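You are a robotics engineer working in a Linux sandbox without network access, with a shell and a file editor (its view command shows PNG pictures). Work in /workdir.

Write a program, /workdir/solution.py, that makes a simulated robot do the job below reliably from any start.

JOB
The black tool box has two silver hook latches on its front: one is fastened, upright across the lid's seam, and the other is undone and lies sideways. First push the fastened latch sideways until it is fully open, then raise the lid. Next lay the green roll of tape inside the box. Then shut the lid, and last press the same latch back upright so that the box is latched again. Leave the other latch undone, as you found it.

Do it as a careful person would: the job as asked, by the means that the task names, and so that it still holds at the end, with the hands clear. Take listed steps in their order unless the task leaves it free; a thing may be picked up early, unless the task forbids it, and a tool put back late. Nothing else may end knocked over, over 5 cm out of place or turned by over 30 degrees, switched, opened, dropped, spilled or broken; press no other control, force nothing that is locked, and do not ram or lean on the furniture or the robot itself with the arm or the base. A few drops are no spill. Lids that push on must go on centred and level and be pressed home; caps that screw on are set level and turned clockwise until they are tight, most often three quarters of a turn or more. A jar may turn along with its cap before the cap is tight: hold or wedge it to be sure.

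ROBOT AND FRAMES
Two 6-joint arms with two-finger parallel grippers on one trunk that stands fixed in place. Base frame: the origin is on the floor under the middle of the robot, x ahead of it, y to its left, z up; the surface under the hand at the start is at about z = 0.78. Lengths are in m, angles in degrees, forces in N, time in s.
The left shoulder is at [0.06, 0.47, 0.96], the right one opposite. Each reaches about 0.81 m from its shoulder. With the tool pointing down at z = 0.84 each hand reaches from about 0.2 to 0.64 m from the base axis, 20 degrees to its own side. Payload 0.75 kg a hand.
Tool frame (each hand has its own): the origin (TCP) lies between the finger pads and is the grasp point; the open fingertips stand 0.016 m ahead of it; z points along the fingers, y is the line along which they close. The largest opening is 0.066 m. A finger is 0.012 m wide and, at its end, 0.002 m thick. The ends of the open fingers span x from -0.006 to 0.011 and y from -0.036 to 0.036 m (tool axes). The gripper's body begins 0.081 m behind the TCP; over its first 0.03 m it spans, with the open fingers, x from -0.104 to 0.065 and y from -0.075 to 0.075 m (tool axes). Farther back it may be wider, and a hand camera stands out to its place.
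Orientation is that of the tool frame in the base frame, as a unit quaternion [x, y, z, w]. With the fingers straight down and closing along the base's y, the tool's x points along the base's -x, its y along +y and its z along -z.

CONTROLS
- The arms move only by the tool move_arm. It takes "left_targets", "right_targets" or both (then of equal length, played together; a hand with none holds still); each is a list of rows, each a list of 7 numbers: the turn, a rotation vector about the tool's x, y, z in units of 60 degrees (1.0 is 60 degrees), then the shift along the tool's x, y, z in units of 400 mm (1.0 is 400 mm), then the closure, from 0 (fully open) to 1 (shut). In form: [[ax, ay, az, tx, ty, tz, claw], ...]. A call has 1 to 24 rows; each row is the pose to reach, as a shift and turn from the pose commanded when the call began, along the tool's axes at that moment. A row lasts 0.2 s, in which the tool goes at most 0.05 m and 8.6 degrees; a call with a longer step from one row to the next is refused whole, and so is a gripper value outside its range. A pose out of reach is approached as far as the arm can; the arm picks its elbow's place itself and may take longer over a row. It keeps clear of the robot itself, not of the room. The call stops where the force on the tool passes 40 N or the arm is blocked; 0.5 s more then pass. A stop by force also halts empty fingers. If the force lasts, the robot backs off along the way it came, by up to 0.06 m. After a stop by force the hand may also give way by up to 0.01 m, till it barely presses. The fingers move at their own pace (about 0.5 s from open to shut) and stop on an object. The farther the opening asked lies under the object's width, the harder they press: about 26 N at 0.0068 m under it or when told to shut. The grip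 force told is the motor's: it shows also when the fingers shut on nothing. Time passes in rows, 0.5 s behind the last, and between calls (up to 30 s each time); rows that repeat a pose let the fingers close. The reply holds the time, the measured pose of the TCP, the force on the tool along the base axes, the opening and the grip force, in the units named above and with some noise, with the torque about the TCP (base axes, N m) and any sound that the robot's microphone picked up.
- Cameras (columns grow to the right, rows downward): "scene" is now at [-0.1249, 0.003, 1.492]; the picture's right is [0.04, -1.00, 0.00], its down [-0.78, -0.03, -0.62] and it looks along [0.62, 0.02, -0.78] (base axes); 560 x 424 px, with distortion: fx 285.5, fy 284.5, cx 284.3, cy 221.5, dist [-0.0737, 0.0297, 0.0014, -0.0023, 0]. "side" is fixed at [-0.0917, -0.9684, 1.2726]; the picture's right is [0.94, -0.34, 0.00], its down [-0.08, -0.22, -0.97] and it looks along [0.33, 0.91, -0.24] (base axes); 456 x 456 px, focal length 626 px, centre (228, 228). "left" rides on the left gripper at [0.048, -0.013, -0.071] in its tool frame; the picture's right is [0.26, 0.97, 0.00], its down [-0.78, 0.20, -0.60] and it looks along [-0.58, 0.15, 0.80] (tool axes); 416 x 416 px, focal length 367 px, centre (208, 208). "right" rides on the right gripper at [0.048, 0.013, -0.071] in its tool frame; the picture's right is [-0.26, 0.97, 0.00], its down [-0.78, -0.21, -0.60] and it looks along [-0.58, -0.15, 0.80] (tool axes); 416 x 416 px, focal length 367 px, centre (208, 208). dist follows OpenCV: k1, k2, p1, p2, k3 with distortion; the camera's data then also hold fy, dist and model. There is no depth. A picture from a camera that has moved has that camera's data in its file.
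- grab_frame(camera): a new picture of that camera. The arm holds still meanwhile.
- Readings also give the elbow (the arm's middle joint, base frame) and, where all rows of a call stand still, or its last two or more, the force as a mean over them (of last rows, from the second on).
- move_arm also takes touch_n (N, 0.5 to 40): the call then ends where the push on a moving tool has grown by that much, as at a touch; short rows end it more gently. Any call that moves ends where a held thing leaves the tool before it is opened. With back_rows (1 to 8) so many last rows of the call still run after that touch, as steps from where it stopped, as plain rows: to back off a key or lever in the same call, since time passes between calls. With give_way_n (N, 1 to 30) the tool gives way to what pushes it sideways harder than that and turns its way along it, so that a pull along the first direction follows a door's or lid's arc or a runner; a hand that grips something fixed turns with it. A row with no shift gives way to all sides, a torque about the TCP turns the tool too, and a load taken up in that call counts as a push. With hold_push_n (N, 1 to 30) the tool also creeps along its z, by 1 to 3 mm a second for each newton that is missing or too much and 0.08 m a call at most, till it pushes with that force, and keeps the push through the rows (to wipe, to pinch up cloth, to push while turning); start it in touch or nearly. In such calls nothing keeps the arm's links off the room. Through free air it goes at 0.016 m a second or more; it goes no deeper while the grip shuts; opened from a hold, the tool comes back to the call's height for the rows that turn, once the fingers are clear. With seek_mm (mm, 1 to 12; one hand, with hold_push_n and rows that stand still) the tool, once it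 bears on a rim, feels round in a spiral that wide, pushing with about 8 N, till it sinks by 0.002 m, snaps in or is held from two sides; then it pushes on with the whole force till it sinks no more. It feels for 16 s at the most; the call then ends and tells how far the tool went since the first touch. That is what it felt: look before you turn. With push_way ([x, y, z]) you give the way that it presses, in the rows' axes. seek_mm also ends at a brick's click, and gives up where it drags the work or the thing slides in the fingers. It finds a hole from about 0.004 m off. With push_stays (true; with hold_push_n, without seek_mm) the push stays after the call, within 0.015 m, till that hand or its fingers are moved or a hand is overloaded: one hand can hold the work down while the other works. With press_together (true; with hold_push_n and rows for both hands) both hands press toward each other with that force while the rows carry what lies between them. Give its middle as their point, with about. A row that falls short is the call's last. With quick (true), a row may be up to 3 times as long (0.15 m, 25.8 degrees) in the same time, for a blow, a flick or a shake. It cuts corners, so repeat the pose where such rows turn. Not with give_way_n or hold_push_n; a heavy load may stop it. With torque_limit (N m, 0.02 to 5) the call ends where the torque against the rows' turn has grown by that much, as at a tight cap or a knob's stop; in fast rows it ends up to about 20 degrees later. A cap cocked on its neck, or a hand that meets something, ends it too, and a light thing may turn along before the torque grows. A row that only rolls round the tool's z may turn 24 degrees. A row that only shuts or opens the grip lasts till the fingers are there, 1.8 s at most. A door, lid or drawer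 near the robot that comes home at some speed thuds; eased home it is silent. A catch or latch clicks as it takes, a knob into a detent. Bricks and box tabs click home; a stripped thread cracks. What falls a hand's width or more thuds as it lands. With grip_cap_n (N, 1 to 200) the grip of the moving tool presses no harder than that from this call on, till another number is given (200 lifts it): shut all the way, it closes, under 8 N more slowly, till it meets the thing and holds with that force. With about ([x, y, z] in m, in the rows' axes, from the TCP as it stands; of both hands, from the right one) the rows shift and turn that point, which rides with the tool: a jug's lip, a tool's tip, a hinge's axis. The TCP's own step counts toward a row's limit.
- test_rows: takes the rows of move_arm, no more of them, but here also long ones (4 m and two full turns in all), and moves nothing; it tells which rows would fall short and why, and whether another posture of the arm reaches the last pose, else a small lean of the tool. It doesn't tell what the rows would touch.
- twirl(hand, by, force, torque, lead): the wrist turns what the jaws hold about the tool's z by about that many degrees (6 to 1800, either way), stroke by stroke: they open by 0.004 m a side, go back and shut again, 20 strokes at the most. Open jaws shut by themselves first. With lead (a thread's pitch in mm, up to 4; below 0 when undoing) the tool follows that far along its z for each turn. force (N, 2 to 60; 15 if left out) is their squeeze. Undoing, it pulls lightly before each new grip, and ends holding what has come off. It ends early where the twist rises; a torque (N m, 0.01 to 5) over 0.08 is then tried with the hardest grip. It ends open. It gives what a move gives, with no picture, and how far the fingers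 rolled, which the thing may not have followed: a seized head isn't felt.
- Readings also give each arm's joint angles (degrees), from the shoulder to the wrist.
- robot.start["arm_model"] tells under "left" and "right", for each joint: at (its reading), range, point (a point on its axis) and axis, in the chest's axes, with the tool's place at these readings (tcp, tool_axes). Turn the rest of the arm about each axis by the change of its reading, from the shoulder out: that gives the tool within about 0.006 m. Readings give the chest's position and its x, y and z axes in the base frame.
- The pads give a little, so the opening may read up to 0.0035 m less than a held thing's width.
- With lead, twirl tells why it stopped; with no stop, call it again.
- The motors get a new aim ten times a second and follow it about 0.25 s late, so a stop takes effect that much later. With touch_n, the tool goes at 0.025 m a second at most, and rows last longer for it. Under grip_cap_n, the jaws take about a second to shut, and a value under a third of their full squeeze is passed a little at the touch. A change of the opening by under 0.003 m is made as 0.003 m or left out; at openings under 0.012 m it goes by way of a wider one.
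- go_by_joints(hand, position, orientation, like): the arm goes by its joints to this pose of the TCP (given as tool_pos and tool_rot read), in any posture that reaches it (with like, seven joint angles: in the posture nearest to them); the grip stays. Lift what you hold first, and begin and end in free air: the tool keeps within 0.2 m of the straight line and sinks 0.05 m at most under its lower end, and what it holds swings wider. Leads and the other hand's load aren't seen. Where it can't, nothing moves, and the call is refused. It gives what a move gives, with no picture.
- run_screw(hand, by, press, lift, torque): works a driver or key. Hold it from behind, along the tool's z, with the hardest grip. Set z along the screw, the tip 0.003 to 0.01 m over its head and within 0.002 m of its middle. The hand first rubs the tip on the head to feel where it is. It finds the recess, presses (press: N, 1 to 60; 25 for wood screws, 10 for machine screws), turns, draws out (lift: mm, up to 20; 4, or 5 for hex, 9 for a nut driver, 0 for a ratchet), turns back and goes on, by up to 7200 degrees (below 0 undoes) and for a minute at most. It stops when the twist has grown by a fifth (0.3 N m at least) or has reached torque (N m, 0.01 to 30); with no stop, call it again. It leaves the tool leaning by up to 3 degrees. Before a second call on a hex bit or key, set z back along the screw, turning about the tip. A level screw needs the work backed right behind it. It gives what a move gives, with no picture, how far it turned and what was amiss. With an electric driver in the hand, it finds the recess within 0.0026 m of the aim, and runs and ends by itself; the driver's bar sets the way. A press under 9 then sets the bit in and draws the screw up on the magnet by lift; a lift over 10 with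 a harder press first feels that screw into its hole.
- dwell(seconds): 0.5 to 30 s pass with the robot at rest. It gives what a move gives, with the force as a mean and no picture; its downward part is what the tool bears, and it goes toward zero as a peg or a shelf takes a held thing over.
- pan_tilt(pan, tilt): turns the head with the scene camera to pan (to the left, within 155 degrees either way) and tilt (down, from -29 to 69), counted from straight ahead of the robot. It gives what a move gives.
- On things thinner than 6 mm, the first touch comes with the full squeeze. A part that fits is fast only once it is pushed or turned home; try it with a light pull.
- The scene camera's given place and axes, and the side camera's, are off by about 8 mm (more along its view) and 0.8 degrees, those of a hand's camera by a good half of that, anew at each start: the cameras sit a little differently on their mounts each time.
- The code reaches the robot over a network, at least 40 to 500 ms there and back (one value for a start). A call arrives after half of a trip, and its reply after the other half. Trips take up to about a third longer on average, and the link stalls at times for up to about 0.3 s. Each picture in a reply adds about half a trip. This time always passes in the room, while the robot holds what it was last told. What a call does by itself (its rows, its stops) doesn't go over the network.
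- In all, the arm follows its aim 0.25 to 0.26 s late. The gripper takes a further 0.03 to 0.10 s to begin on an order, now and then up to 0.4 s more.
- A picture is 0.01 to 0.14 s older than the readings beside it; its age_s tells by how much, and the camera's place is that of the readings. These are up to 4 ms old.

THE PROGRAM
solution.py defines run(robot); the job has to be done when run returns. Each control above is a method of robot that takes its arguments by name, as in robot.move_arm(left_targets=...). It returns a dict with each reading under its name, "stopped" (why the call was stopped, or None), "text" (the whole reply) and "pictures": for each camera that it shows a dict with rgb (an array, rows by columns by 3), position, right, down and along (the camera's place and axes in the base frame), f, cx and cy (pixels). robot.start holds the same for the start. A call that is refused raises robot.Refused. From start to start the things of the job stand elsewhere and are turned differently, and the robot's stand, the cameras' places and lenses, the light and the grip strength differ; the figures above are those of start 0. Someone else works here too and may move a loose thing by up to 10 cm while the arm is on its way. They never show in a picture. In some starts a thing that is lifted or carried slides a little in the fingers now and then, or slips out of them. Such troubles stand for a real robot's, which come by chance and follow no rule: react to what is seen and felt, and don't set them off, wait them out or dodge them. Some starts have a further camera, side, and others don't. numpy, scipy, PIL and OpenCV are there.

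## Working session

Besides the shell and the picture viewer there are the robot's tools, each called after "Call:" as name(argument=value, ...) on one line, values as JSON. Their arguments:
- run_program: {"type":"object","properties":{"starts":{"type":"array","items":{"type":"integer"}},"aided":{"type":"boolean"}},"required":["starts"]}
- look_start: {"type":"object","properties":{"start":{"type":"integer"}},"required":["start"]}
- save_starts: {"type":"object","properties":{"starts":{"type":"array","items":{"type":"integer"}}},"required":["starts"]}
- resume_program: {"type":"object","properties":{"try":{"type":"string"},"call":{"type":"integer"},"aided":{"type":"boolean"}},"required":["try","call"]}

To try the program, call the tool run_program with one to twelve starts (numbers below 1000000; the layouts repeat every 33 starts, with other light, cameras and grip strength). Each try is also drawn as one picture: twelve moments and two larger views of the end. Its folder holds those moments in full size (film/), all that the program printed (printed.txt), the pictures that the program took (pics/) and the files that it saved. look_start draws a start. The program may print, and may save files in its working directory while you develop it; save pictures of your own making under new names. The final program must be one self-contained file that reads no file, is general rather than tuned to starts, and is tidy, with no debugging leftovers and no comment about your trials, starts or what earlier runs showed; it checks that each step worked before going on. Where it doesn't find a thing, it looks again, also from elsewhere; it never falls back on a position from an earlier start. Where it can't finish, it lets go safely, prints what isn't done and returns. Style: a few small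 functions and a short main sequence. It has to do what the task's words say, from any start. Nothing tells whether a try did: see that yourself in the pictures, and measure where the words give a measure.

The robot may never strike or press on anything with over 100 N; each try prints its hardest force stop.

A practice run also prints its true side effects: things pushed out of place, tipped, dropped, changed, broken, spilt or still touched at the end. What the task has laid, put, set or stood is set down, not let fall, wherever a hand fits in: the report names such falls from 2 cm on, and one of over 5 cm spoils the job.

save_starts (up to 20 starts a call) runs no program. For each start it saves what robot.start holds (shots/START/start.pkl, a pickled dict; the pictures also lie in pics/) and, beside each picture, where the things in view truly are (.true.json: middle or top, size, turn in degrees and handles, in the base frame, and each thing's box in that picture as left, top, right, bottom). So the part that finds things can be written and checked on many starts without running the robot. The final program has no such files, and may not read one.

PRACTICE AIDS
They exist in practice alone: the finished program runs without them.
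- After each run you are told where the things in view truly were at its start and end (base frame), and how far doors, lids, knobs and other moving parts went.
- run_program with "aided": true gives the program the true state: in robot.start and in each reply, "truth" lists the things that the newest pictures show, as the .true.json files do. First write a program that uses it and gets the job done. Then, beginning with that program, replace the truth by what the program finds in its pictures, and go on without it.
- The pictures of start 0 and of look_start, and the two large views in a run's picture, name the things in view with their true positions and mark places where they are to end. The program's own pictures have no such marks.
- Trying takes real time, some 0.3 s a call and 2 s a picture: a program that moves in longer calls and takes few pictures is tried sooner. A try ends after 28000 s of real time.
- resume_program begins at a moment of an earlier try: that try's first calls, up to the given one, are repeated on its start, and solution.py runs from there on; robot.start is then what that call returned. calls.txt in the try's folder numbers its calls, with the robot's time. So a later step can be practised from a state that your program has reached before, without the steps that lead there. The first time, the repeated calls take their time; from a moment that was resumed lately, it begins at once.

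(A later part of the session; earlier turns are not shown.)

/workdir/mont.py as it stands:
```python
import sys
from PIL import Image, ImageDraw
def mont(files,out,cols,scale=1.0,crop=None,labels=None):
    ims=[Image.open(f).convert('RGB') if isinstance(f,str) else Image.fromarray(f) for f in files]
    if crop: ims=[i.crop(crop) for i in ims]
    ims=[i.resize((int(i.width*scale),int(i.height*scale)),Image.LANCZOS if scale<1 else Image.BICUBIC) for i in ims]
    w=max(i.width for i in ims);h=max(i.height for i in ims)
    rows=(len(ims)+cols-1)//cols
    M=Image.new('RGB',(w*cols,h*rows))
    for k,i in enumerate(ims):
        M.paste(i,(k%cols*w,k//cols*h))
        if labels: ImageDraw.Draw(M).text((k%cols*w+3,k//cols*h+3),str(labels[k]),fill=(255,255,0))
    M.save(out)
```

View /workdir/v/a.png

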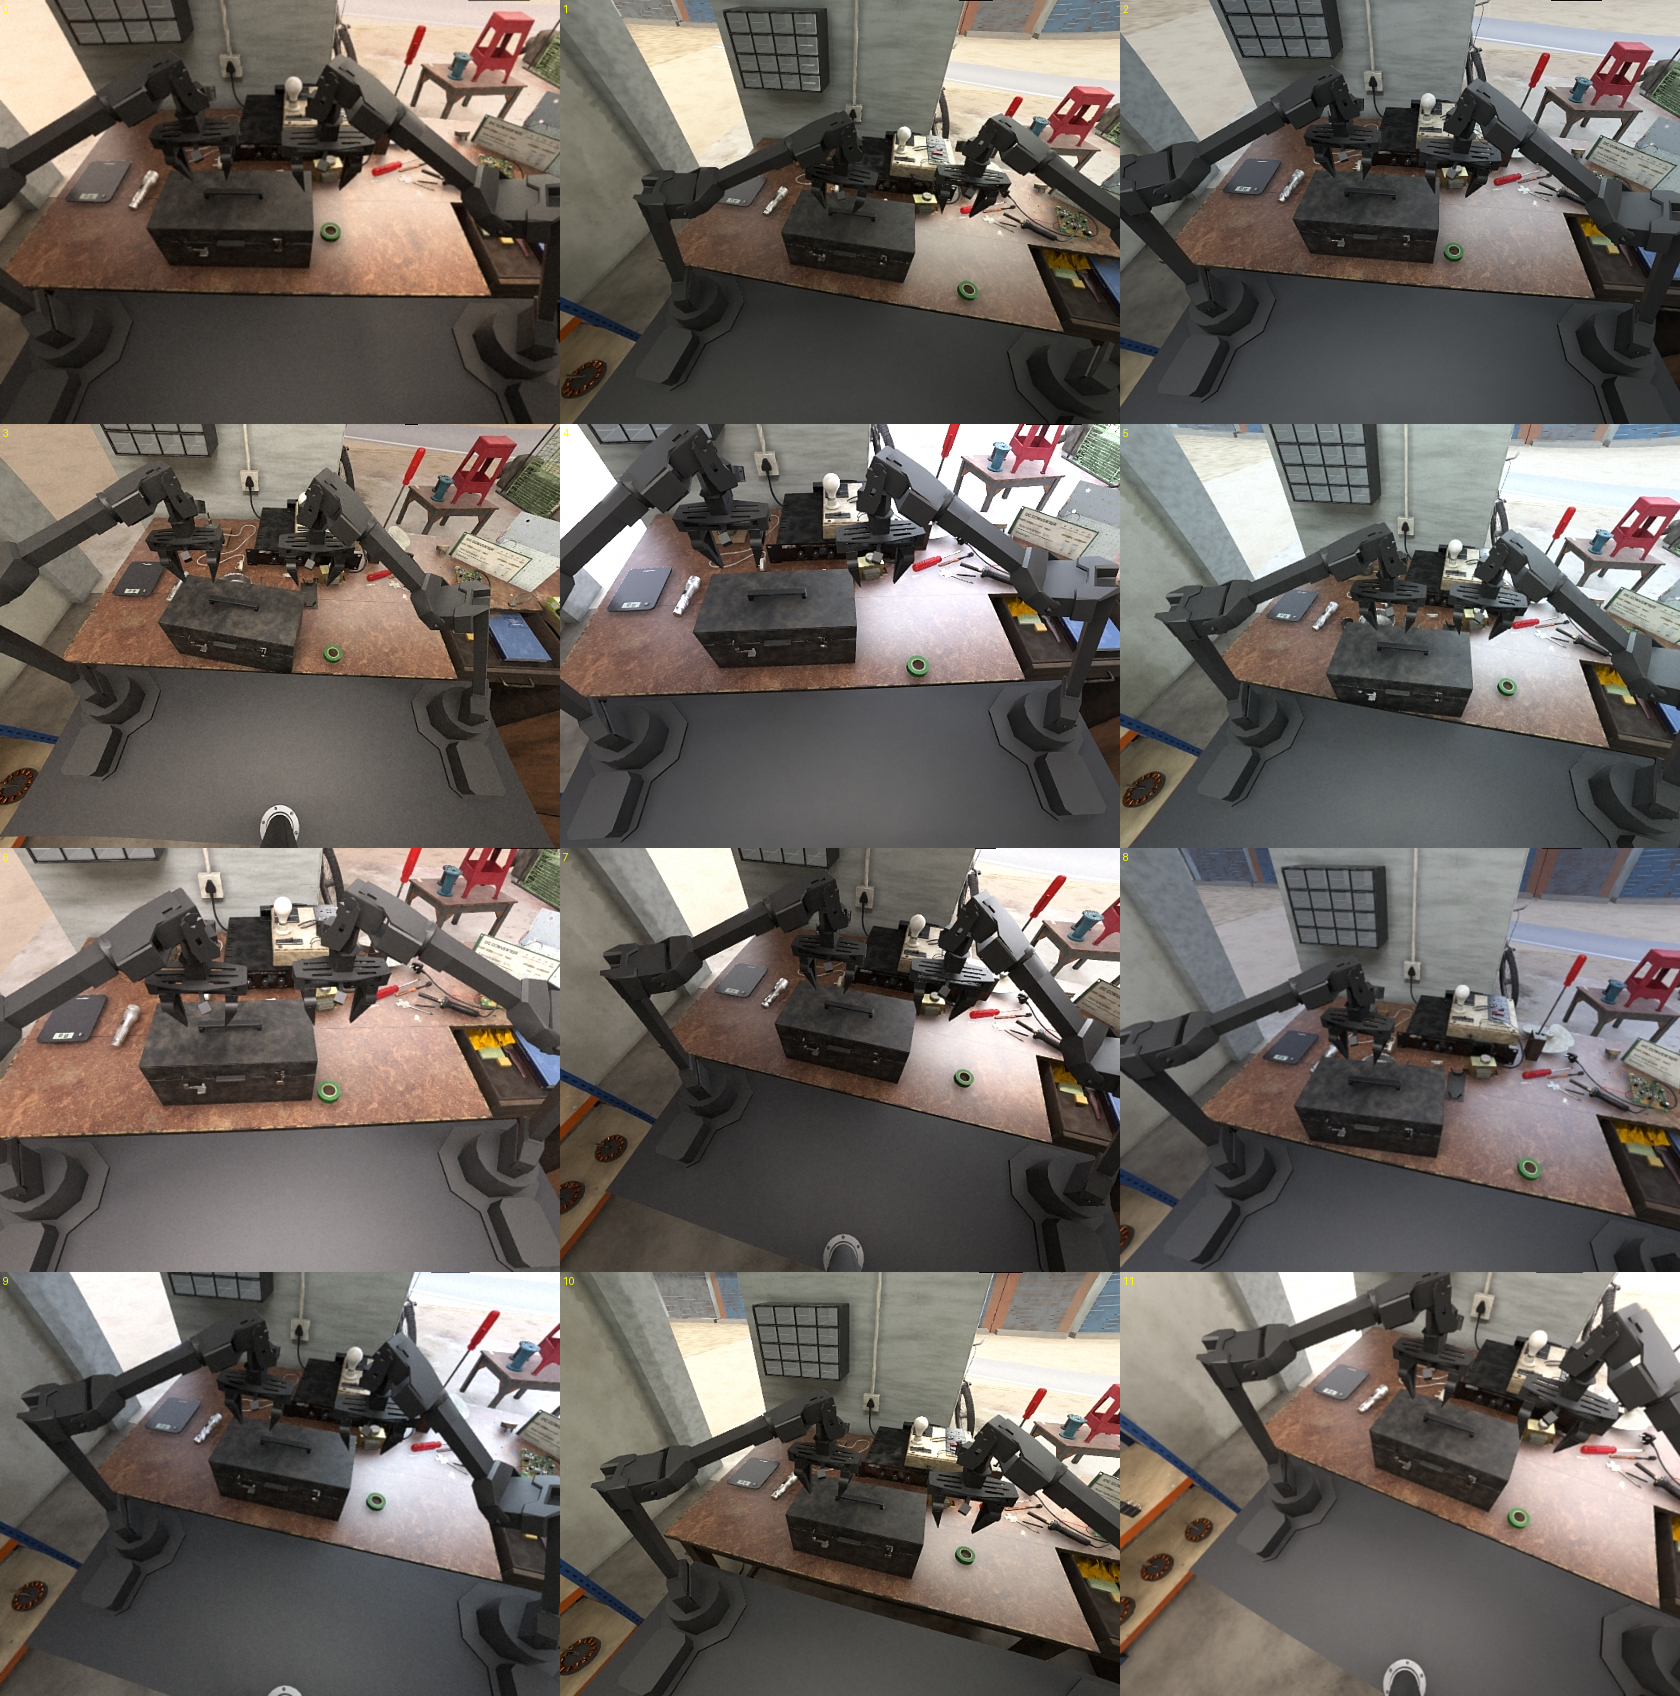

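View /workdir/v/b.png

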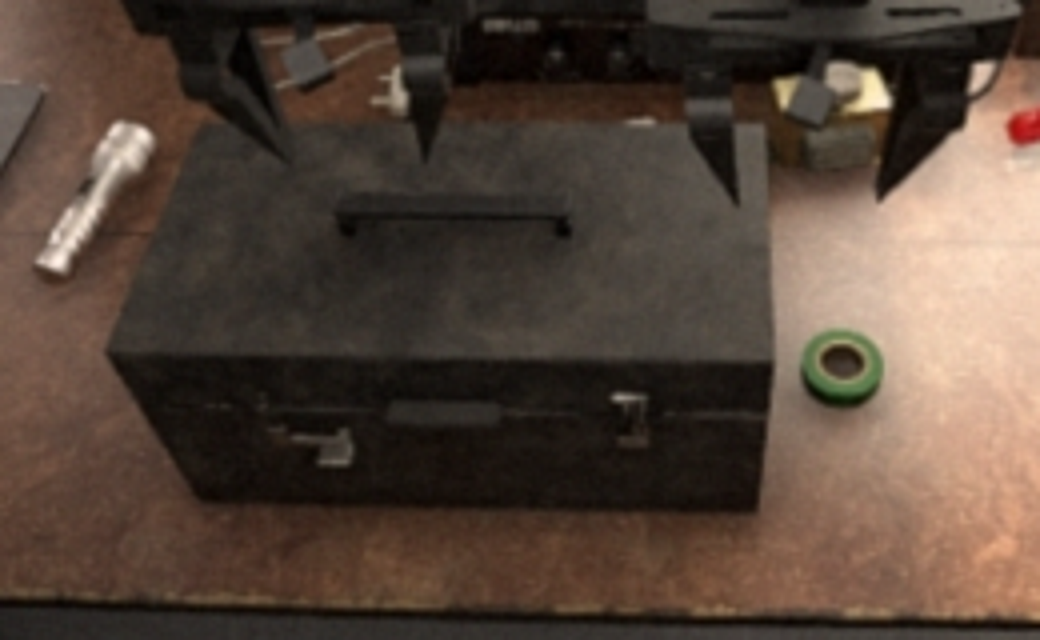

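```bash
cd /workdir; cat > kin.py <<'E'
import numpy as np, pickle
from scipy.spatial.transform import Rotation as Rot
from scipy.optimize import least_squares
D=pickle.load(open('/workdir/shots/0/start.pkl','rb'))
AM=D['arm_model']; CH=np.array([0,0,0.96])
def fk(side,q,pts=False):
    m=AM[side]; R=np.eye(3); t=np.zeros(3); P=[]
    for i in range(7):
        a=np.array(m['axis'][i]); p=np.array(m['point'][i])
        P.append(R@p+t+CH)
        if not a.any(): continue
        r=Rot.from_rotvec(a/np.linalg.norm(a)*np.radians(q[i]-m['at'][i])).as_matrix()
        t=t+R@(p-r@p); R=R@r
    pos=R@np.array(m['tcp'])+t+CH; Rt=R@np.array(m['tool_axes']).T
    return (pos,Rt,P) if pts else (pos,Rt)
def ik(side,pos,R,q0=None):
    m=AM[side]; q0=np.array(m['at'] if q0 is None else q0,float); idx=[0,1,3,4,5,6]
    lo=np.array([m['range'][i][0] for i in idx]);hi=np.array([m['range'][i][1] for i in idx])
    def f(x):
        q=np.zeros(7);q[idx]=x;p,r=fk(side,q)
        return np.r_[(p-pos)*1000,Rot.from_matrix(R.T@r).as_rotvec()*200]
    s=least_squares(f,np.clip(q0[idx],lo+.01,hi-.01),bounds=(lo,hi))
    q=np.zeros(7);q[idx]=s.x
    return q,np.linalg.norm(s.fun)
def tool(pitch,yaw=0,roll=0):
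    """pitch: 0 = down, 90 = forward"""
    R0=np.array([[-1,0,0],[0,1,0],[0,0,-1.]])
    return Rot.from_euler('z',yaw,degrees=True).as_matrix()@Rot.from_euler('y',-pitch,degrees=True).as_matrix()@R0@Rot.from_euler('z',roll,degrees=True).as_matrix()
if __name__=='__main__':
    np.set_printoptions(precision=3,suppress=True,linewidth=150)
    for s in ('left','right'):
        print(fk(s,np.zeros(7),True))
    for side in ('right','left'):
      for p in ([0.2,0.0,0.93],[0.28,0.04,0.93],[0.32,0.04,0.93],[0.23,0.12,0.93],[0.25,-0.05,0.93]):
        q=None
        for pitch in (0,30,45,60,90):
            q,e=ik(side,np.array(p),tool(pitch),q); print(side,p,pitch,q.round(0),round(e,1))
E
python3 kin.py; python3 -c "
from mont import *
mont([f'shots/{s}/pics/000_side.png' for s in range(6)],'v/a.png',3,1.2,labels=range(12))
"
```

```text
(array([0.12, 0.47, 1.76]), array([[ 1.   ,  0.001, -0.001],
       [-0.001,  1.   , -0.   ],
       [ 0.001,  0.   ,  1.   ]]), [array([0.06 , 0.47 , 0.912]), array([0.06, 0.47, 0.96]), array([0.06, 0.47, 0.96]), array([0.12, 0.47, 1.26]), array([0.12, 0.47, 1.46]), array([0.12, 0.47, 1.56]), array([0.12 , 0.47 , 1.665])])
(array([ 0.12, -0.47,  1.76]), array([[ 1.   , -0.001, -0.001],
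       [ 0.001,  1.   , -0.   ],
       [ 0.001,  0.   ,  1.   ]]), [array([ 0.06 , -0.47 ,  0.912]), array([ 0.06, -0.47,  0.96]), array([ 0.06, -0.47,  0.96]), array([ 0.12, -0.47,  1.26]), array([ 0.119, -0.47 ,  1.46 ]), array([ 0.12, -0.47,  1.56]), array([ 0.12 , -0.47 ,  1.665])])
right [0.2, 0.0, 0.93] 0 [73. 29.  0. 73.  0. 78. 73.] 0.0
right [0.2, 0.0, 0.93] 30 [ 85.  27.   0.  82. -32.  71.  96.] 0.0
right [0.2, 0.0, 0.93] 45 [ 90.  29.   0.  86. -48.  73. 108.] 0.0
right [0.2, 0.0, 0.93] 60 [ 94.  33.   0.  88. -62.  79. 118.] 0.0
right [0.2, 0.0, 0.93] 90 [ 97.  44.   0.  88. -85.  95. 133.] 0.0
right [0.28, 0.04, 0.93] 0 [67. 45.  0. 44.  0. 90. 67.] 0.0
right [0.28, 0.04, 0.93] 30 [ 77.  37.   0.  64. -30.  74.  84.] 0.0
right [0.28, 0.04, 0.93] 45 [ 81.  38.   0.  70. -47.  72.  97.] 0.0
right [0.28, 0.04, 0.93] 60 [ 85.  40.   0.  74. -64.  74. 109.] 0.0
right [0.28, 0.04, 0.93] 90 [ 88.  50.   0.  76. -91.  88. 126.] 0.0
right [0.32, 0.04, 0.93] 0 [63. 53.  0. 31.  0. 97. 63.] 0.0
right [0.32, 0.04, 0.93] 30 [ 73.  40.   0.  59. -30.  73.  79.] 0.0
right [0.32, 0.04, 0.93] 45 [ 77.  39.   0.  67. -47.  69.  93.] 0.0
right [0.32, 0.04, 0.93] 60 [ 80.  41.   0.  72. -65.  71. 106.] 0.0
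right [0.32, 0.04, 0.93] 90 [ 83.  51.   0.  75. -94.  85. 126.] 0.0
right [0.23, 0.12, 0.93] 0 [ 74.  63.   0.  11.   0. 101.  74.] 22.4
right [0.23, 0.12, 0.93] 30 [ 83.  65.   0.  11. -30.  98.  77.] 3.8
right [0.23, 0.12, 0.93] 45 [ 87.  61.   0.  26. -45.  90.  86.] 0.0
right [0.23, 0.12, 0.93] 60 [ 90.  61.   0.  34. -60.  88.  94.] 0.0
right [0.23, 0.12, 0.93] 90 [ 93.  69.   0.  36. -89.  93. 106.] 0.0
right [0.25, -0.05, 0.93] 0 [66. 23.  0. 83.  0. 74. 66.] 0.0
right [0.25, -0.05, 0.93] 30 [ 78.  19.   0.  95. -33.  64.  92.] 0.0
right [0.25, -0.05, 0.93] 45 [ 83.  21.   0.  99. -51.  65. 108.] 0.0
right [0.25, -0.05, 0.93] 60 [ 88.  25.   0. 102. -66.  71. 122.] 0.0
right [0.25, -0.05, 0.93] 90 [ 91.  37.   0. 103. -89.  91. 141.] 0.0
left [0.2, 0.0, 0.93] 0 [73. 29.  0. 73.  0. 78. 73.] 0.0
left [0.2, 0.0, 0.93] 30 [ 85.  27.   0.  82. -32.  71.  96.] 0.0
left [0.2, 0.0, 0.93] 45 [ 90.  29.   0.  86. -48.  73. 108.] 0.0
left [0.2, 0.0, 0.93] 60 [ 94.  33.   0.  88. -62.  79. 118.] 0.0
left [0.2, 0.0, 0.93] 90 [ 97.  44.   0.  88. -85.  95. 133.] 0.0
left [0.28, 0.04, 0.93] 0 [63. 27.  0. 76.  0. 77. 63.] 0.0
left [0.28, 0.04, 0.93] 30 [ 74.  22.   0.  90. -33.  63.  88.] 0.0
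left [0.28, 0.04, 0.93] 45 [ 80.  23.   0.  95. -51.  64. 104.] 0.0
left [0.28, 0.04, 0.93] 60 [ 84.  26.   0.  99. -68.  69. 119.] 0.0
left [0.28, 0.04, 0.93] 90 [ 87.  39.   0. 100. -92.  88. 139.] 0.0
left [0.32, 0.04, 0.93] 0 [59. 32.  0. 69.  0. 79. 59.] 0.0
left [0.32, 0.04, 0.93] 30 [ 70.  24.   0.  86. -32.  62.  83.] 0.0
left [0.32, 0.04, 0.93] 45 [ 75.  25.   0.  93. -51.  61. 100.] 0.0
left [0.32, 0.04, 0.93] 60 [ 79.  27.   0.  97. -70.  65. 117.] 0.0
left [0.32, 0.04, 0.93] 90 [ 82.  39.   0.  99. -96.  85. 139.] 0.0
left [0.23, 0.12, 0.93] 0 [ 64.  10.   0. 102.   0.  68.  64.] 0.0
left [0.23, 0.12, 0.93] 30 [ 79.   7.   0. 112. -35.  59.  96.] 0.0
left [0.23, 0.12, 0.93] 45 [ 85.   9.   0. 116. -52.  63. 114.] 0.0
left [0.23, 0.12, 0.93] 60 [ 90.  14.   0. 119. -67.  70. 129.] 0.0
left [0.23, 0.12, 0.93] 90 [ 95.  30.   0. 120. -86.  92. 150.] 0.0
left [0.25, -0.05, 0.93] 0 [70. 45.  0. 45.  0. 90. 70.] 0.0
left [0.25, -0.05, 0.93] 30 [ 80.  38.   0.  62. -30.  76.  87.] 0.0
left [0.25, -0.05, 0.93] 45 [ 85.  39.   0.  68. -47.  75.  98.] 0.0
left [0.25, -0.05, 0.93] 60 [ 88.  41.   0.  71. -62.  77. 109.] 0.0
left [0.25, -0.05, 0.93] 90 [ 91.  52.   0.  73. -89.  91. 124.] 0.0
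```

View /workdir/v/a.png

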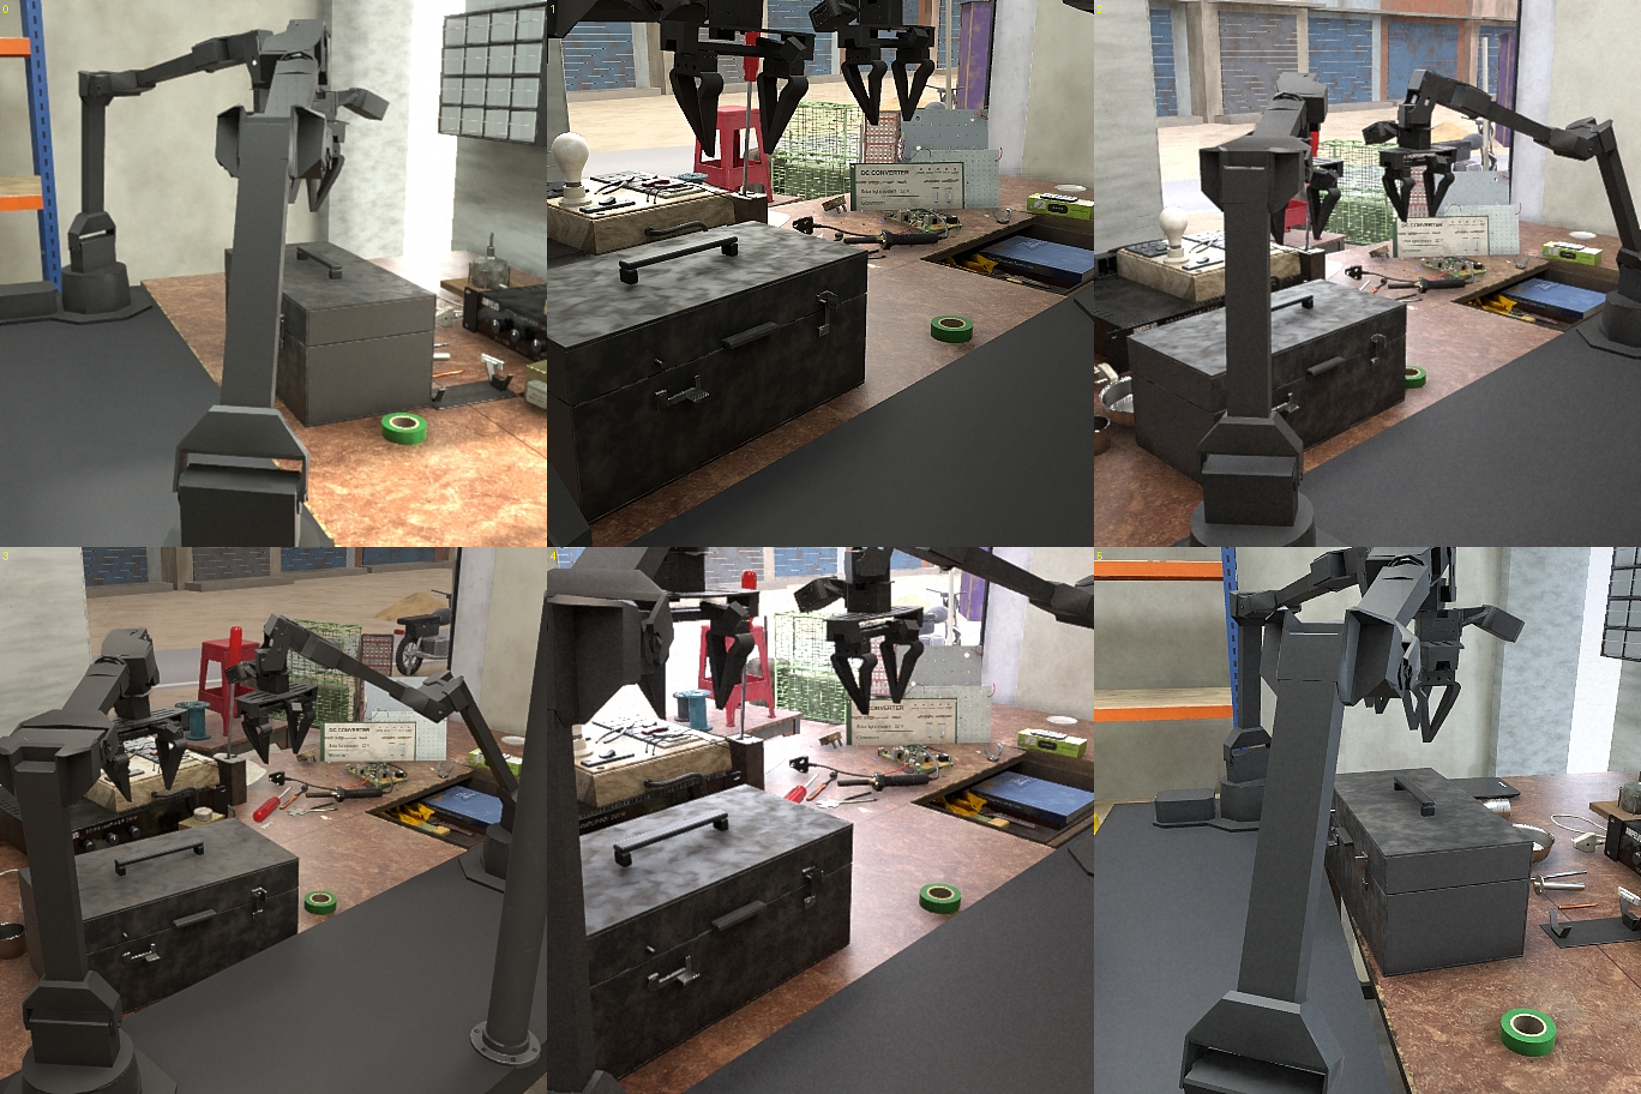

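```bash
cd /workdir; cat > lib0.py <<'E'
import numpy as np, pickle, cv2
from scipy.spatial.transform import Rotation as Rot
np.set_printoptions(precision=4,suppress=True,linewidth=170)
def rz(a): return Rot.from_euler('z',a,degrees=True).as_matrix()
def ry(a): return Rot.from_euler('y',a,degrees=True).as_matrix()
def rx(a): return Rot.from_euler('x',a,degrees=True).as_matrix()
DOWN=np.diag([-1.,1,-1])
def tool(pitch,yaw=0,roll=0): return rz(yaw)@ry(-pitch)@DOWN@rz(roll)
LOG=[]
class Arm:
    def __init__(s,robot,side):
        s.robot=robot;s.side=side;s.claw=0.;s.read(robot.start);s.cp,s.cR=s.p.copy(),s.R.copy()
    def read(s,r):
        s.r=r;s.p=np.array(r[s.side+'_tool_pos']);s.R=Rot.from_quat(r[s.side+'_tool_rot']).as_matrix()
        s.F=np.array(r[s.side+'_wrist_force']);s.w=r[s.side+'_grip_width']
    def path(s,poses,claw=None,step=0.03,astep=7,hold=0,say=True,**kw):
        if claw is not None: s.claw=claw
        pts=[];p0,R0=s.cp,s.cR
        for p,R in poses:
            p=np.array(p,float);rv=Rot.from_matrix(R0.T@R).as_rotvec()
            n=max(1,int(np.ceil(max(np.linalg.norm(p-p0)/step,np.degrees(np.linalg.norm(rv))/astep))))
            for k in range(1,n+1): pts.append((p0+(p-p0)*k/n,R0@Rot.from_rotvec(rv*k/n).as_matrix()))
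            p0,R0=p,R
        pts+=[pts[-1]]*hold
        while pts:
            c,pts=pts[:24],pts[24:]
            rows=[[*map(float,Rot.from_matrix(s.cR.T@R).as_rotvec()/np.radians(60)),*map(float,s.cR.T@(p-s.cp)/0.4),s.claw] for p,R in c]
            r=s.robot.move_arm(**{s.side+'_targets':rows},**kw);s.read(r)
            s.cp,s.cR=c[-1]
            if say: print(s.side,'t',r['time'],'cmd',s.cp,'err mm',((s.p-s.cp)*1000).round(1),'deg',np.degrees(Rot.from_matrix(s.R@s.cR.T).as_rotvec()).round(1),'F',s.F,'w',s.w,r[s.side+'_grasp_force'],'stop',r['stopped'],[l for l in r['text'].split('\n') if 'sound' in l or 'heard' in l],[(t['name'][:14],t['now']) for t in r.get('truth',[]) if 'now' in t] if isinstance(r.get('truth'),list) else '')
            if r['stopped']:
                s.cp,s.cR=s.p.copy(),s.R.copy();return r
        return r
    def go(s,p,R,**kw): return s.path([(p,R)],**kw)
def truth(r):
    t=r['truth']
    if isinstance(t,dict): t=t['things']
    return {x['name']:x for x in t}
def snap(robot,cam,tag):
    r=robot.grab_frame(camera=cam);r=dict(r);r['tag']=tag;LOG.append(r)
    pickle.dump(LOG,open('log.pkl','wb'));return r
E
cat > e1.py <<'E'
def run(robot):
    print(robot.start['truth'])
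    T=truth(robot.start);h=T['right tool box hook'];piv=np.array(h['pivot'])
    L=Arm(robot,'left');R=Arm(robot,'right')
    r=R.go([0.25,-0.25,1.1],tool(0));print(r['text']);print(r.keys(),r['pictures'].keys())
    L.go([0.2,0.15,1.1],tool(0))
    for pitch,d in [(0,[-0.12,0,0.1]),(0,[-0.06,0,0.05]),(30,[-0.12,0,0.08]),(30,[-0.05,0,0.03]),(55,[-0.1,0,0.05]),(55,[-0.04,0,0.02])]:
        L.go(piv+d,tool(pitch));r=snap(robot,'left',(pitch,d));snap(robot,'side',0)
    print(r['text'])
    L.go(piv+[-0.05,0.03,0.03],tool(55),claw=1,hold=3);snap(robot,'left',0);snap(robot,'side',0)
    L.go(piv+[-0.06,0.11,0.03],tool(55));snap(robot,'left',0);snap(robot,'side',0)
    L.go(piv+[-0.06,0.2,0.0],tool(55),claw=0,hold=3);snap(robot,'left',0);snap(robot,'side',0);snap(robot,'scene',0)
E
cat lib0.py e1.py > solution.py
```

```text
(no output)
```

Call:
run_program(starts=[1], aided=true)

```text
start 1: the program ran to its end; ended at 26 s after 30 calls; force stops 0; side effects: none; picture: runs/003_start1/film.png
truly, at the start (base frame, m): right tool box hook middle [0.279, -0.018, 0.905], turned to 0.0 degrees (shut 0.0, open 90.0); tool box lid middle [0.388, 0.1, 0.947], turned to -0.0 degrees (shut 0.0, open 105.0); insulating tape middle [0.293, -0.311, 0.789], turned -17.0 degrees; left tool box hook middle [0.279, 0.188, 0.875], turned to 90.0 degrees (shut 0.0, open 90.0); tool box middle [0.39, 0.1, 0.841], turned -90.0 degrees; soldering iron rest middle [0.569, -0.08, 0.8], turned -90.0 degrees
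truly, at the end (base frame, m): right tool box hook middle [0.279, -0.018, 0.905], turned to 0.0 degrees (shut 0.0, open 90.0); tool box lid middle [0.388, 0.1, 0.947], turned to -0.0 degrees (shut 0.0, open 105.0); insulating tape middle [0.293, -0.311, 0.789], turned -17.0 degrees; left tool box hook middle [0.279, 0.188, 0.875], turned to 90.0 degrees (shut 0.0, open 90.0); tool box middle [0.39, 0.1, 0.841], turned -90.0 degrees; soldering iron rest middle [0.569, -0.08, 0.8], turned -90.0 degrees
truly, parts that move: right tool box hook turns from 0 (shut) to 90 (open) degrees: 0 at the start, 0 to 0 on the way, 0 at the end; tool box lid turns from 0 (shut) to 105 (open) degrees: -0 at the start, -0 to -0 on the way, -0 at the end; left tool box hook turns from 0 (shut) to 90 (open) degrees: 90 at the start, 90 to 90 on the way, 90 at the end
t', 'time', 'left_tool_pos', 'left_tool_rot', 'left_wrist_force', 'left_wrist_torque', 'left_grip_width', 'left_grasp_force', 'left_joint angles', 'left_elbow', 'right_tool_pos', 'right_tool_rot', 'right_wrist_force', 'right_wrist_torque', 'right_grip_width', 'right_grasp_force', 'right_joint angles', 'right_elbow', "right joints allow a turn about the tool's z of", 'chest position', 'chest axes', 'head pan, tilt', 'truth', 'pictures']) dict_keys([])
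left t 2.9 cmd [0.2  0.15 1.1 ] err mm [ 1.4 -3.5 -3.2] deg [0.7 0.1 0.1] F [  7.1 -14.8   9.5] w 0.0659 0.1 stop None [] [('right tool box', 0.0), ('tool box lid', -0.0), ('left tool box ', 90.0)]
left t 5.0 cmd [ 0.162 -0.012  0.981] err mm [1.2 4.4 2.3] deg [ 0.3 -0.3  0.1] F [-4.4 19.8 -5.2] w 0.0659 0.1 stop None [] [('right tool box', 0.0), ('tool box lid', -0.0), ('left tool box ', 90.0)]
left t 7.3 cmd [ 0.222 -0.012  0.931] err mm [-0.5 -1.6  7.8] deg [-0.5 -0.6  0.2] F [ 0.1 -2.7  6.1] w 0.0659 0.0 stop None [] [('right tool box', 0.0), ('tool box lid', -0.0), ('left tool box ', 90.0)]
left t 9.9 cmd [ 0.162 -0.012  0.961] err mm [  1.4  -1.8 -12.3] deg [ 1.3 -0.  -0.1] F [  0.  -21.2  -0.4] w 0.0659 0.2 stop None [] [('right tool box', 0.0), ('tool box lid', -0.0), ('left tool box ', 90.0)]
left t 12.2 cmd [ 0.232 -0.012  0.911] err mm [-1.  -1.4  9. ] deg [-0.7 -0.5  0. ] F [-0.3 -2.5  5.4] w 0.0659 0.1 stop None [] [('right tool box', 0.0), ('tool box lid', -0.0), ('left tool box ', 90.0)]
left t 14.6 cmd [ 0.182 -0.012  0.931] err mm [ 1.2 -1.   4.8] deg [-0.8  0.3  0.1] F [0.6 1.7 3.5] w 0.0659 0.1 stop None [] [('right tool box', 0.0), ('tool box lid', -0.0), ('left tool box ', 90.0)]
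left t 16.8 cmd [ 0.242 -0.012  0.901] err mm [-0.1 -1.2  6.5] deg [-0.7 -0.3  0.3] F [ 0.5 -2.4  4.8] w 0.0659 0.0 stop None [] [('right tool box', 0.0), ('tool box lid', -0.0), ('left tool box ', 90.0)]
taken
left t 19.5 cmd [0.232 0.018 0.911] err mm [  1.6   0.5 -11.1] deg [ 1.8 -0.3  0.4] F [  0.3 -18.9  -5.9] w 0.0 25.0 stop None [] [('right tool box', 0.0), ('tool box lid', -0.0), ('left tool box ', 90.0)]
left t 21.7 cmd [0.222 0.098 0.911] err mm [ 2.2 -1.1 -5.2] deg [ 1.1 -0.5  0.6] F [ -1.1 -14.3  -5.4] w 0.0 25.1 stop None [] [('right tool box', 0.0), ('tool box lid', -0.0), ('left tool box ', 90.0)]
left t 24.8 cmd [0.222 0.188 0.881] err mm [ 1.7 -0.2 -2.8] deg [ 0.8 -0.5  0.2] F [ -0.6 -12.7  -7.8] w 0.0659 0.2 stop None [] [('right tool box', 0.0), ('tool box lid', -0.0), ('left tool box ', 90.0)]
```

```bash
cd /workdir; ls -R runs/003_start1 | head -70; head -c 4500 runs/003_start1/printed.txt; cat runs/003_start1/calls.txt | head
```

```text
runs/003_start1:
calls.txt
film
film.png
log.pkl
pics
printed.txt
solution.py

runs/003_start1/film:
00_0s.png
01_5s.png
02_5s.png
03_10s.png
04_10s.png
05_15s.png
06_15s.png
07_22s.png
08_22s.png
09_26s.png
10_26s.png
11_26s.png

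runs/003_start1/pics:
000_left.json
000_left.png
000_right.json
000_right.png
000_scene.json
000_scene.png
000_side.json
000_side.png
005_left.json
005_left.png
006_side.json
006_side.png
008_left.json
008_left.png
009_side.json
009_side.png
011_left.json
011_left.png
013_side.json
013_side.png
015_left.json
015_left.png
016_side.json
016_side.png
018_left.json
018_left.png
019_side.json
019_side.png
022_left.json
022_left.png
023_side.json
023_side.png
025_left.json
025_left.png
026_side.json
026_side.png
029_left.json
029_left.png
030_side.json
030_side.png
032_left.json
032_left.png
033_side.json
033_side.png
034_scene.json
034_scene.png
[{'name': 'right tool box hook', 'centre': [0.279, -0.018, 0.905], 'moves': 'turns', 'axis': [1.0, 0.0, 0.0], 'pivot': [0.282, -0.012, 0.881], 'now': 0.0, 'shut_open': [0.0, 90.0]}, {'name': 'tool box lid', 'centre': [0.388, 0.1, 0.947], 'moves': 'turns', 'axis': [0.0, 1.0, 0.0], 'pivot': [0.496, 0.1, 0.904], 'now': -0.0, 'shut_open': [0.0, 105.0]}, {'name': 'insulating tape', 'centre': [0.293, -0.311, 0.789], 'size': [0.062, 0.062, 0.019], 'yaw': -17.0, 'tilt': 0, 'foot_top_z': [0.78, 0.799]}, {'name': 'left tool box hook', 'centre': [0.279, 0.188, 0.875], 'moves': 'turns', 'axis': [1.0, 0.0, 0.0], 'pivot': [0.282, 0.212, 0.881], 'now': 90.0, 'shut_open': [0.0, 90.0]}, {'name': 'tool box', 'centre': [0.39, 0.1, 0.841], 'size': [0.4, 0.208, 0.123], 'yaw': -90.0, 'tilt': 0, 'foot_top_z': [0.78, 0.903]}, {'name': 'soldering iron rest', 'centre': [0.569, -0.08, 0.8], 'size': [0.07, 0.15, 0.039], 'yaw': -90.0, 'tilt': 0, 'foot_top_z': [0.78, 0.819]}]
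right t 1.5 cmd [ 0.25 -0.25  1.1 ] err mm [ 1.9  2.9 -2. ] deg [-0.7  0.3  0.1] F [ 7.2 10.   7.4] w 0.0659 0.1 stop None [] [('right tool box', 0.0), ('tool box lid', -0.0), ('left tool box ', 90.0)]
time: 1.5
left_tool_pos: [0.2672, 0.1139, 1.1184]
left_tool_rot: [0.0, 1.0, 0.005, -0.003]
left_wrist_force: [-1.1, 1.5, -2.6]
left_wrist_torque: [-0.16, 0.0, -0.01]
left_grip_width: 0.0659
left_grasp_force: 0.1
left_joint angles: [59.8, 12.9, 0.0, 61.8, 0.0, 106.0, 59.7]
left_elbow: [0.1229, 0.3619, 1.2391]
right_tool_pos: [0.2519, -0.2471, 1.098]
right_tool_rot: [-0.001, 1.0, -0.006, -0.003]
right_wrist_force: [7.2, 10.0, 7.4]
right_wrist_torque: [-0.35, 0.13, -0.07]
right_grip_width: 0.0659
right_grasp_force: 0.1
right_joint angles: [49.4, -11.5, 0.0, 95.4, -0.1, 96.9, 49.2]
right_elbow: [0.0589, -0.471, 1.2661]
right joints allow a turn about the tool's z of: [120.0, -220.0]
chest position: [-0.0001, -0.0, 0.9599]
chest axes: [[1.0, 0.0, 0.0], [0.0, 1.0, 0.0], [0.0, 0.0, 1.0]]
head pan, tilt: [10.8, 47.0]
dict_keys(['stopped', 'text', 'time', 'left_tool_pos', 'left_tool_rot', 'left_wrist_force', 'left_wrist_torque', 'left_grip_width', 'left_grasp_force', 'left_joint angles', 'left_elbow', 'right_tool_pos', 'right_tool_rot', 'right_wrist_force', 'right_wrist_torque', 'right_grip_width', 'right_grasp_force', 'right_joint angles', 'right_elbow', "right joints allow a turn about the tool's z of", 'chest position', 'chest axes', 'head pan, tilt', 'truth', 'pictures']) dict_keys([])
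left t 2.9 cmd [0.2  0.15 1.1 ] err mm [ 1.4 -3.5 -3.2] deg [0.7 0.1 0.1] F [  7.1 -14.8   9.5] w 0.0659 0.1 stop None [] [('right tool box', 0.0), ('tool box lid', -0.0), ('left tool box ', 90.0)]
left t 5.0 cmd [ 0.162 -0.012  0.981] err mm [1.2 4.4 2.3] deg [ 0.3 -0.3  0.1] F [-4.4 19.8 -5.2] w 0.0659 0.1 stop None [] [('right tool box', 0.0), ('tool box lid', -0.0), ('left tool box ', 90.0)]
left t 7.3 cmd [ 0.222 -0.012  0.931] err mm [-0.5 -1.6  7.8] deg [-0.5 -0.6  0.2] F [ 0.1 -2.7  6.1] w 0.0659 0.0 stop None [] [('right tool box', 0.0), ('tool box lid', -0.0), ('left tool box ', 90.0)]
left t 9.9 cmd [ 0.162 -0.012  0.961] err mm [  1.4  -1.8 -12.3] deg [ 1.3 -0.  -0.1] F [  0.  -21.2  -0.4] w 0.0659 0.2 stop None [] [('right tool box', 0.0), ('tool box lid', -0.0), ('left tool box ', 90.0)]
left t 12.2 cmd [ 0.232 -0.012  0.911] err mm [-1.  -1.4  9. ] deg [-0.7 -0.5  0. ] F [-0.3 -2.5  5.4] w 0.0659 0.1 stop None [] [('right tool box', 0.0), ('tool box lid', -0.0), ('left tool box ', 90.0)]
left t 14.6 cmd [ 0.182 -0.012  0.931] err mm [ 1.2 -1.   4.8] deg [-0.8  0.3  0.1] F [0.6 1.7 3.5] w 0.0659 0.1 stop None [] [('right tool box', 0.0), ('tool box lid', -0.0), ('left tool box ', 90.0)]
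left t 16.8 cmd [ 0.242 -0.012  0.901] err mm [-0.1 -1.2  6.5] deg [-0.7 -0.3  0.3] F [ 0.5 -2.4  4.8] w 0.0659 0.0 stop None [] [('right tool box', 0.0), ('tool box lid', -0.0), ('left tool box ', 90.0)]
taken
left t 19.5 cmd [0.232 0.018 0.911] err mm [  1.6   0.5 -11.1] deg [ 1.8 -0.3  0.4] F [  0.3 -18.9  -5.9] w 0.0 25.0 stop None [] [('right tool box', 0.0), ('tool box lid', -0.0), ('left tool box ', 90.0)]
left t 21.7 cmd [0.222 0.098 0.911] err mm [ 2.2 -1.1 -5.2] deg [ 1.1 -0.5  0.6] F [ -1.1 -14.3  -5.4] w 0.0 25.1 stop None [] [('right tool box', 0.0), ('tool box lid', -0.0), ('left tool box ', 90.0)]
left t 24.8 cmd [0.222 0.188 0.881] err mm [ 1.7 -0.2 -2.8] deg [ 0.8 -0.5  0.2] F [ -0.6 -12.7  -7.8] w 0.0659 0.2 stop None [] [('right tool box', 0.0), ('tool box lid', -0.0), ('left tool box 1 1.5 s move_arm
2 2.9 s move_arm
3 5.0 s move_arm
4 5.3 s grab_frame
5 5.8 s grab_frame
6 7.3 s move_arm
7 7.6 s grab_frame
8 8.0 s grab_frame
9 9.9 s move_arm
10 10.2 s grab_frame
```

```bash
cd /workdir; python3 -c "
from mont import *
import glob
f=sorted(glob.glob('runs/003_start1/pics/*_left.png'))[1:]
mont(f,'v/a.png',3,1.3,labels=[x[-12:] for x in f])
f=sorted(glob.glob('runs/003_start1/pics/*_side.png'))[1:]
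mont(f,'v/b.png',3,1.1,labels=[x[-12:] for x in f])
"
```

```text
(no output)
```

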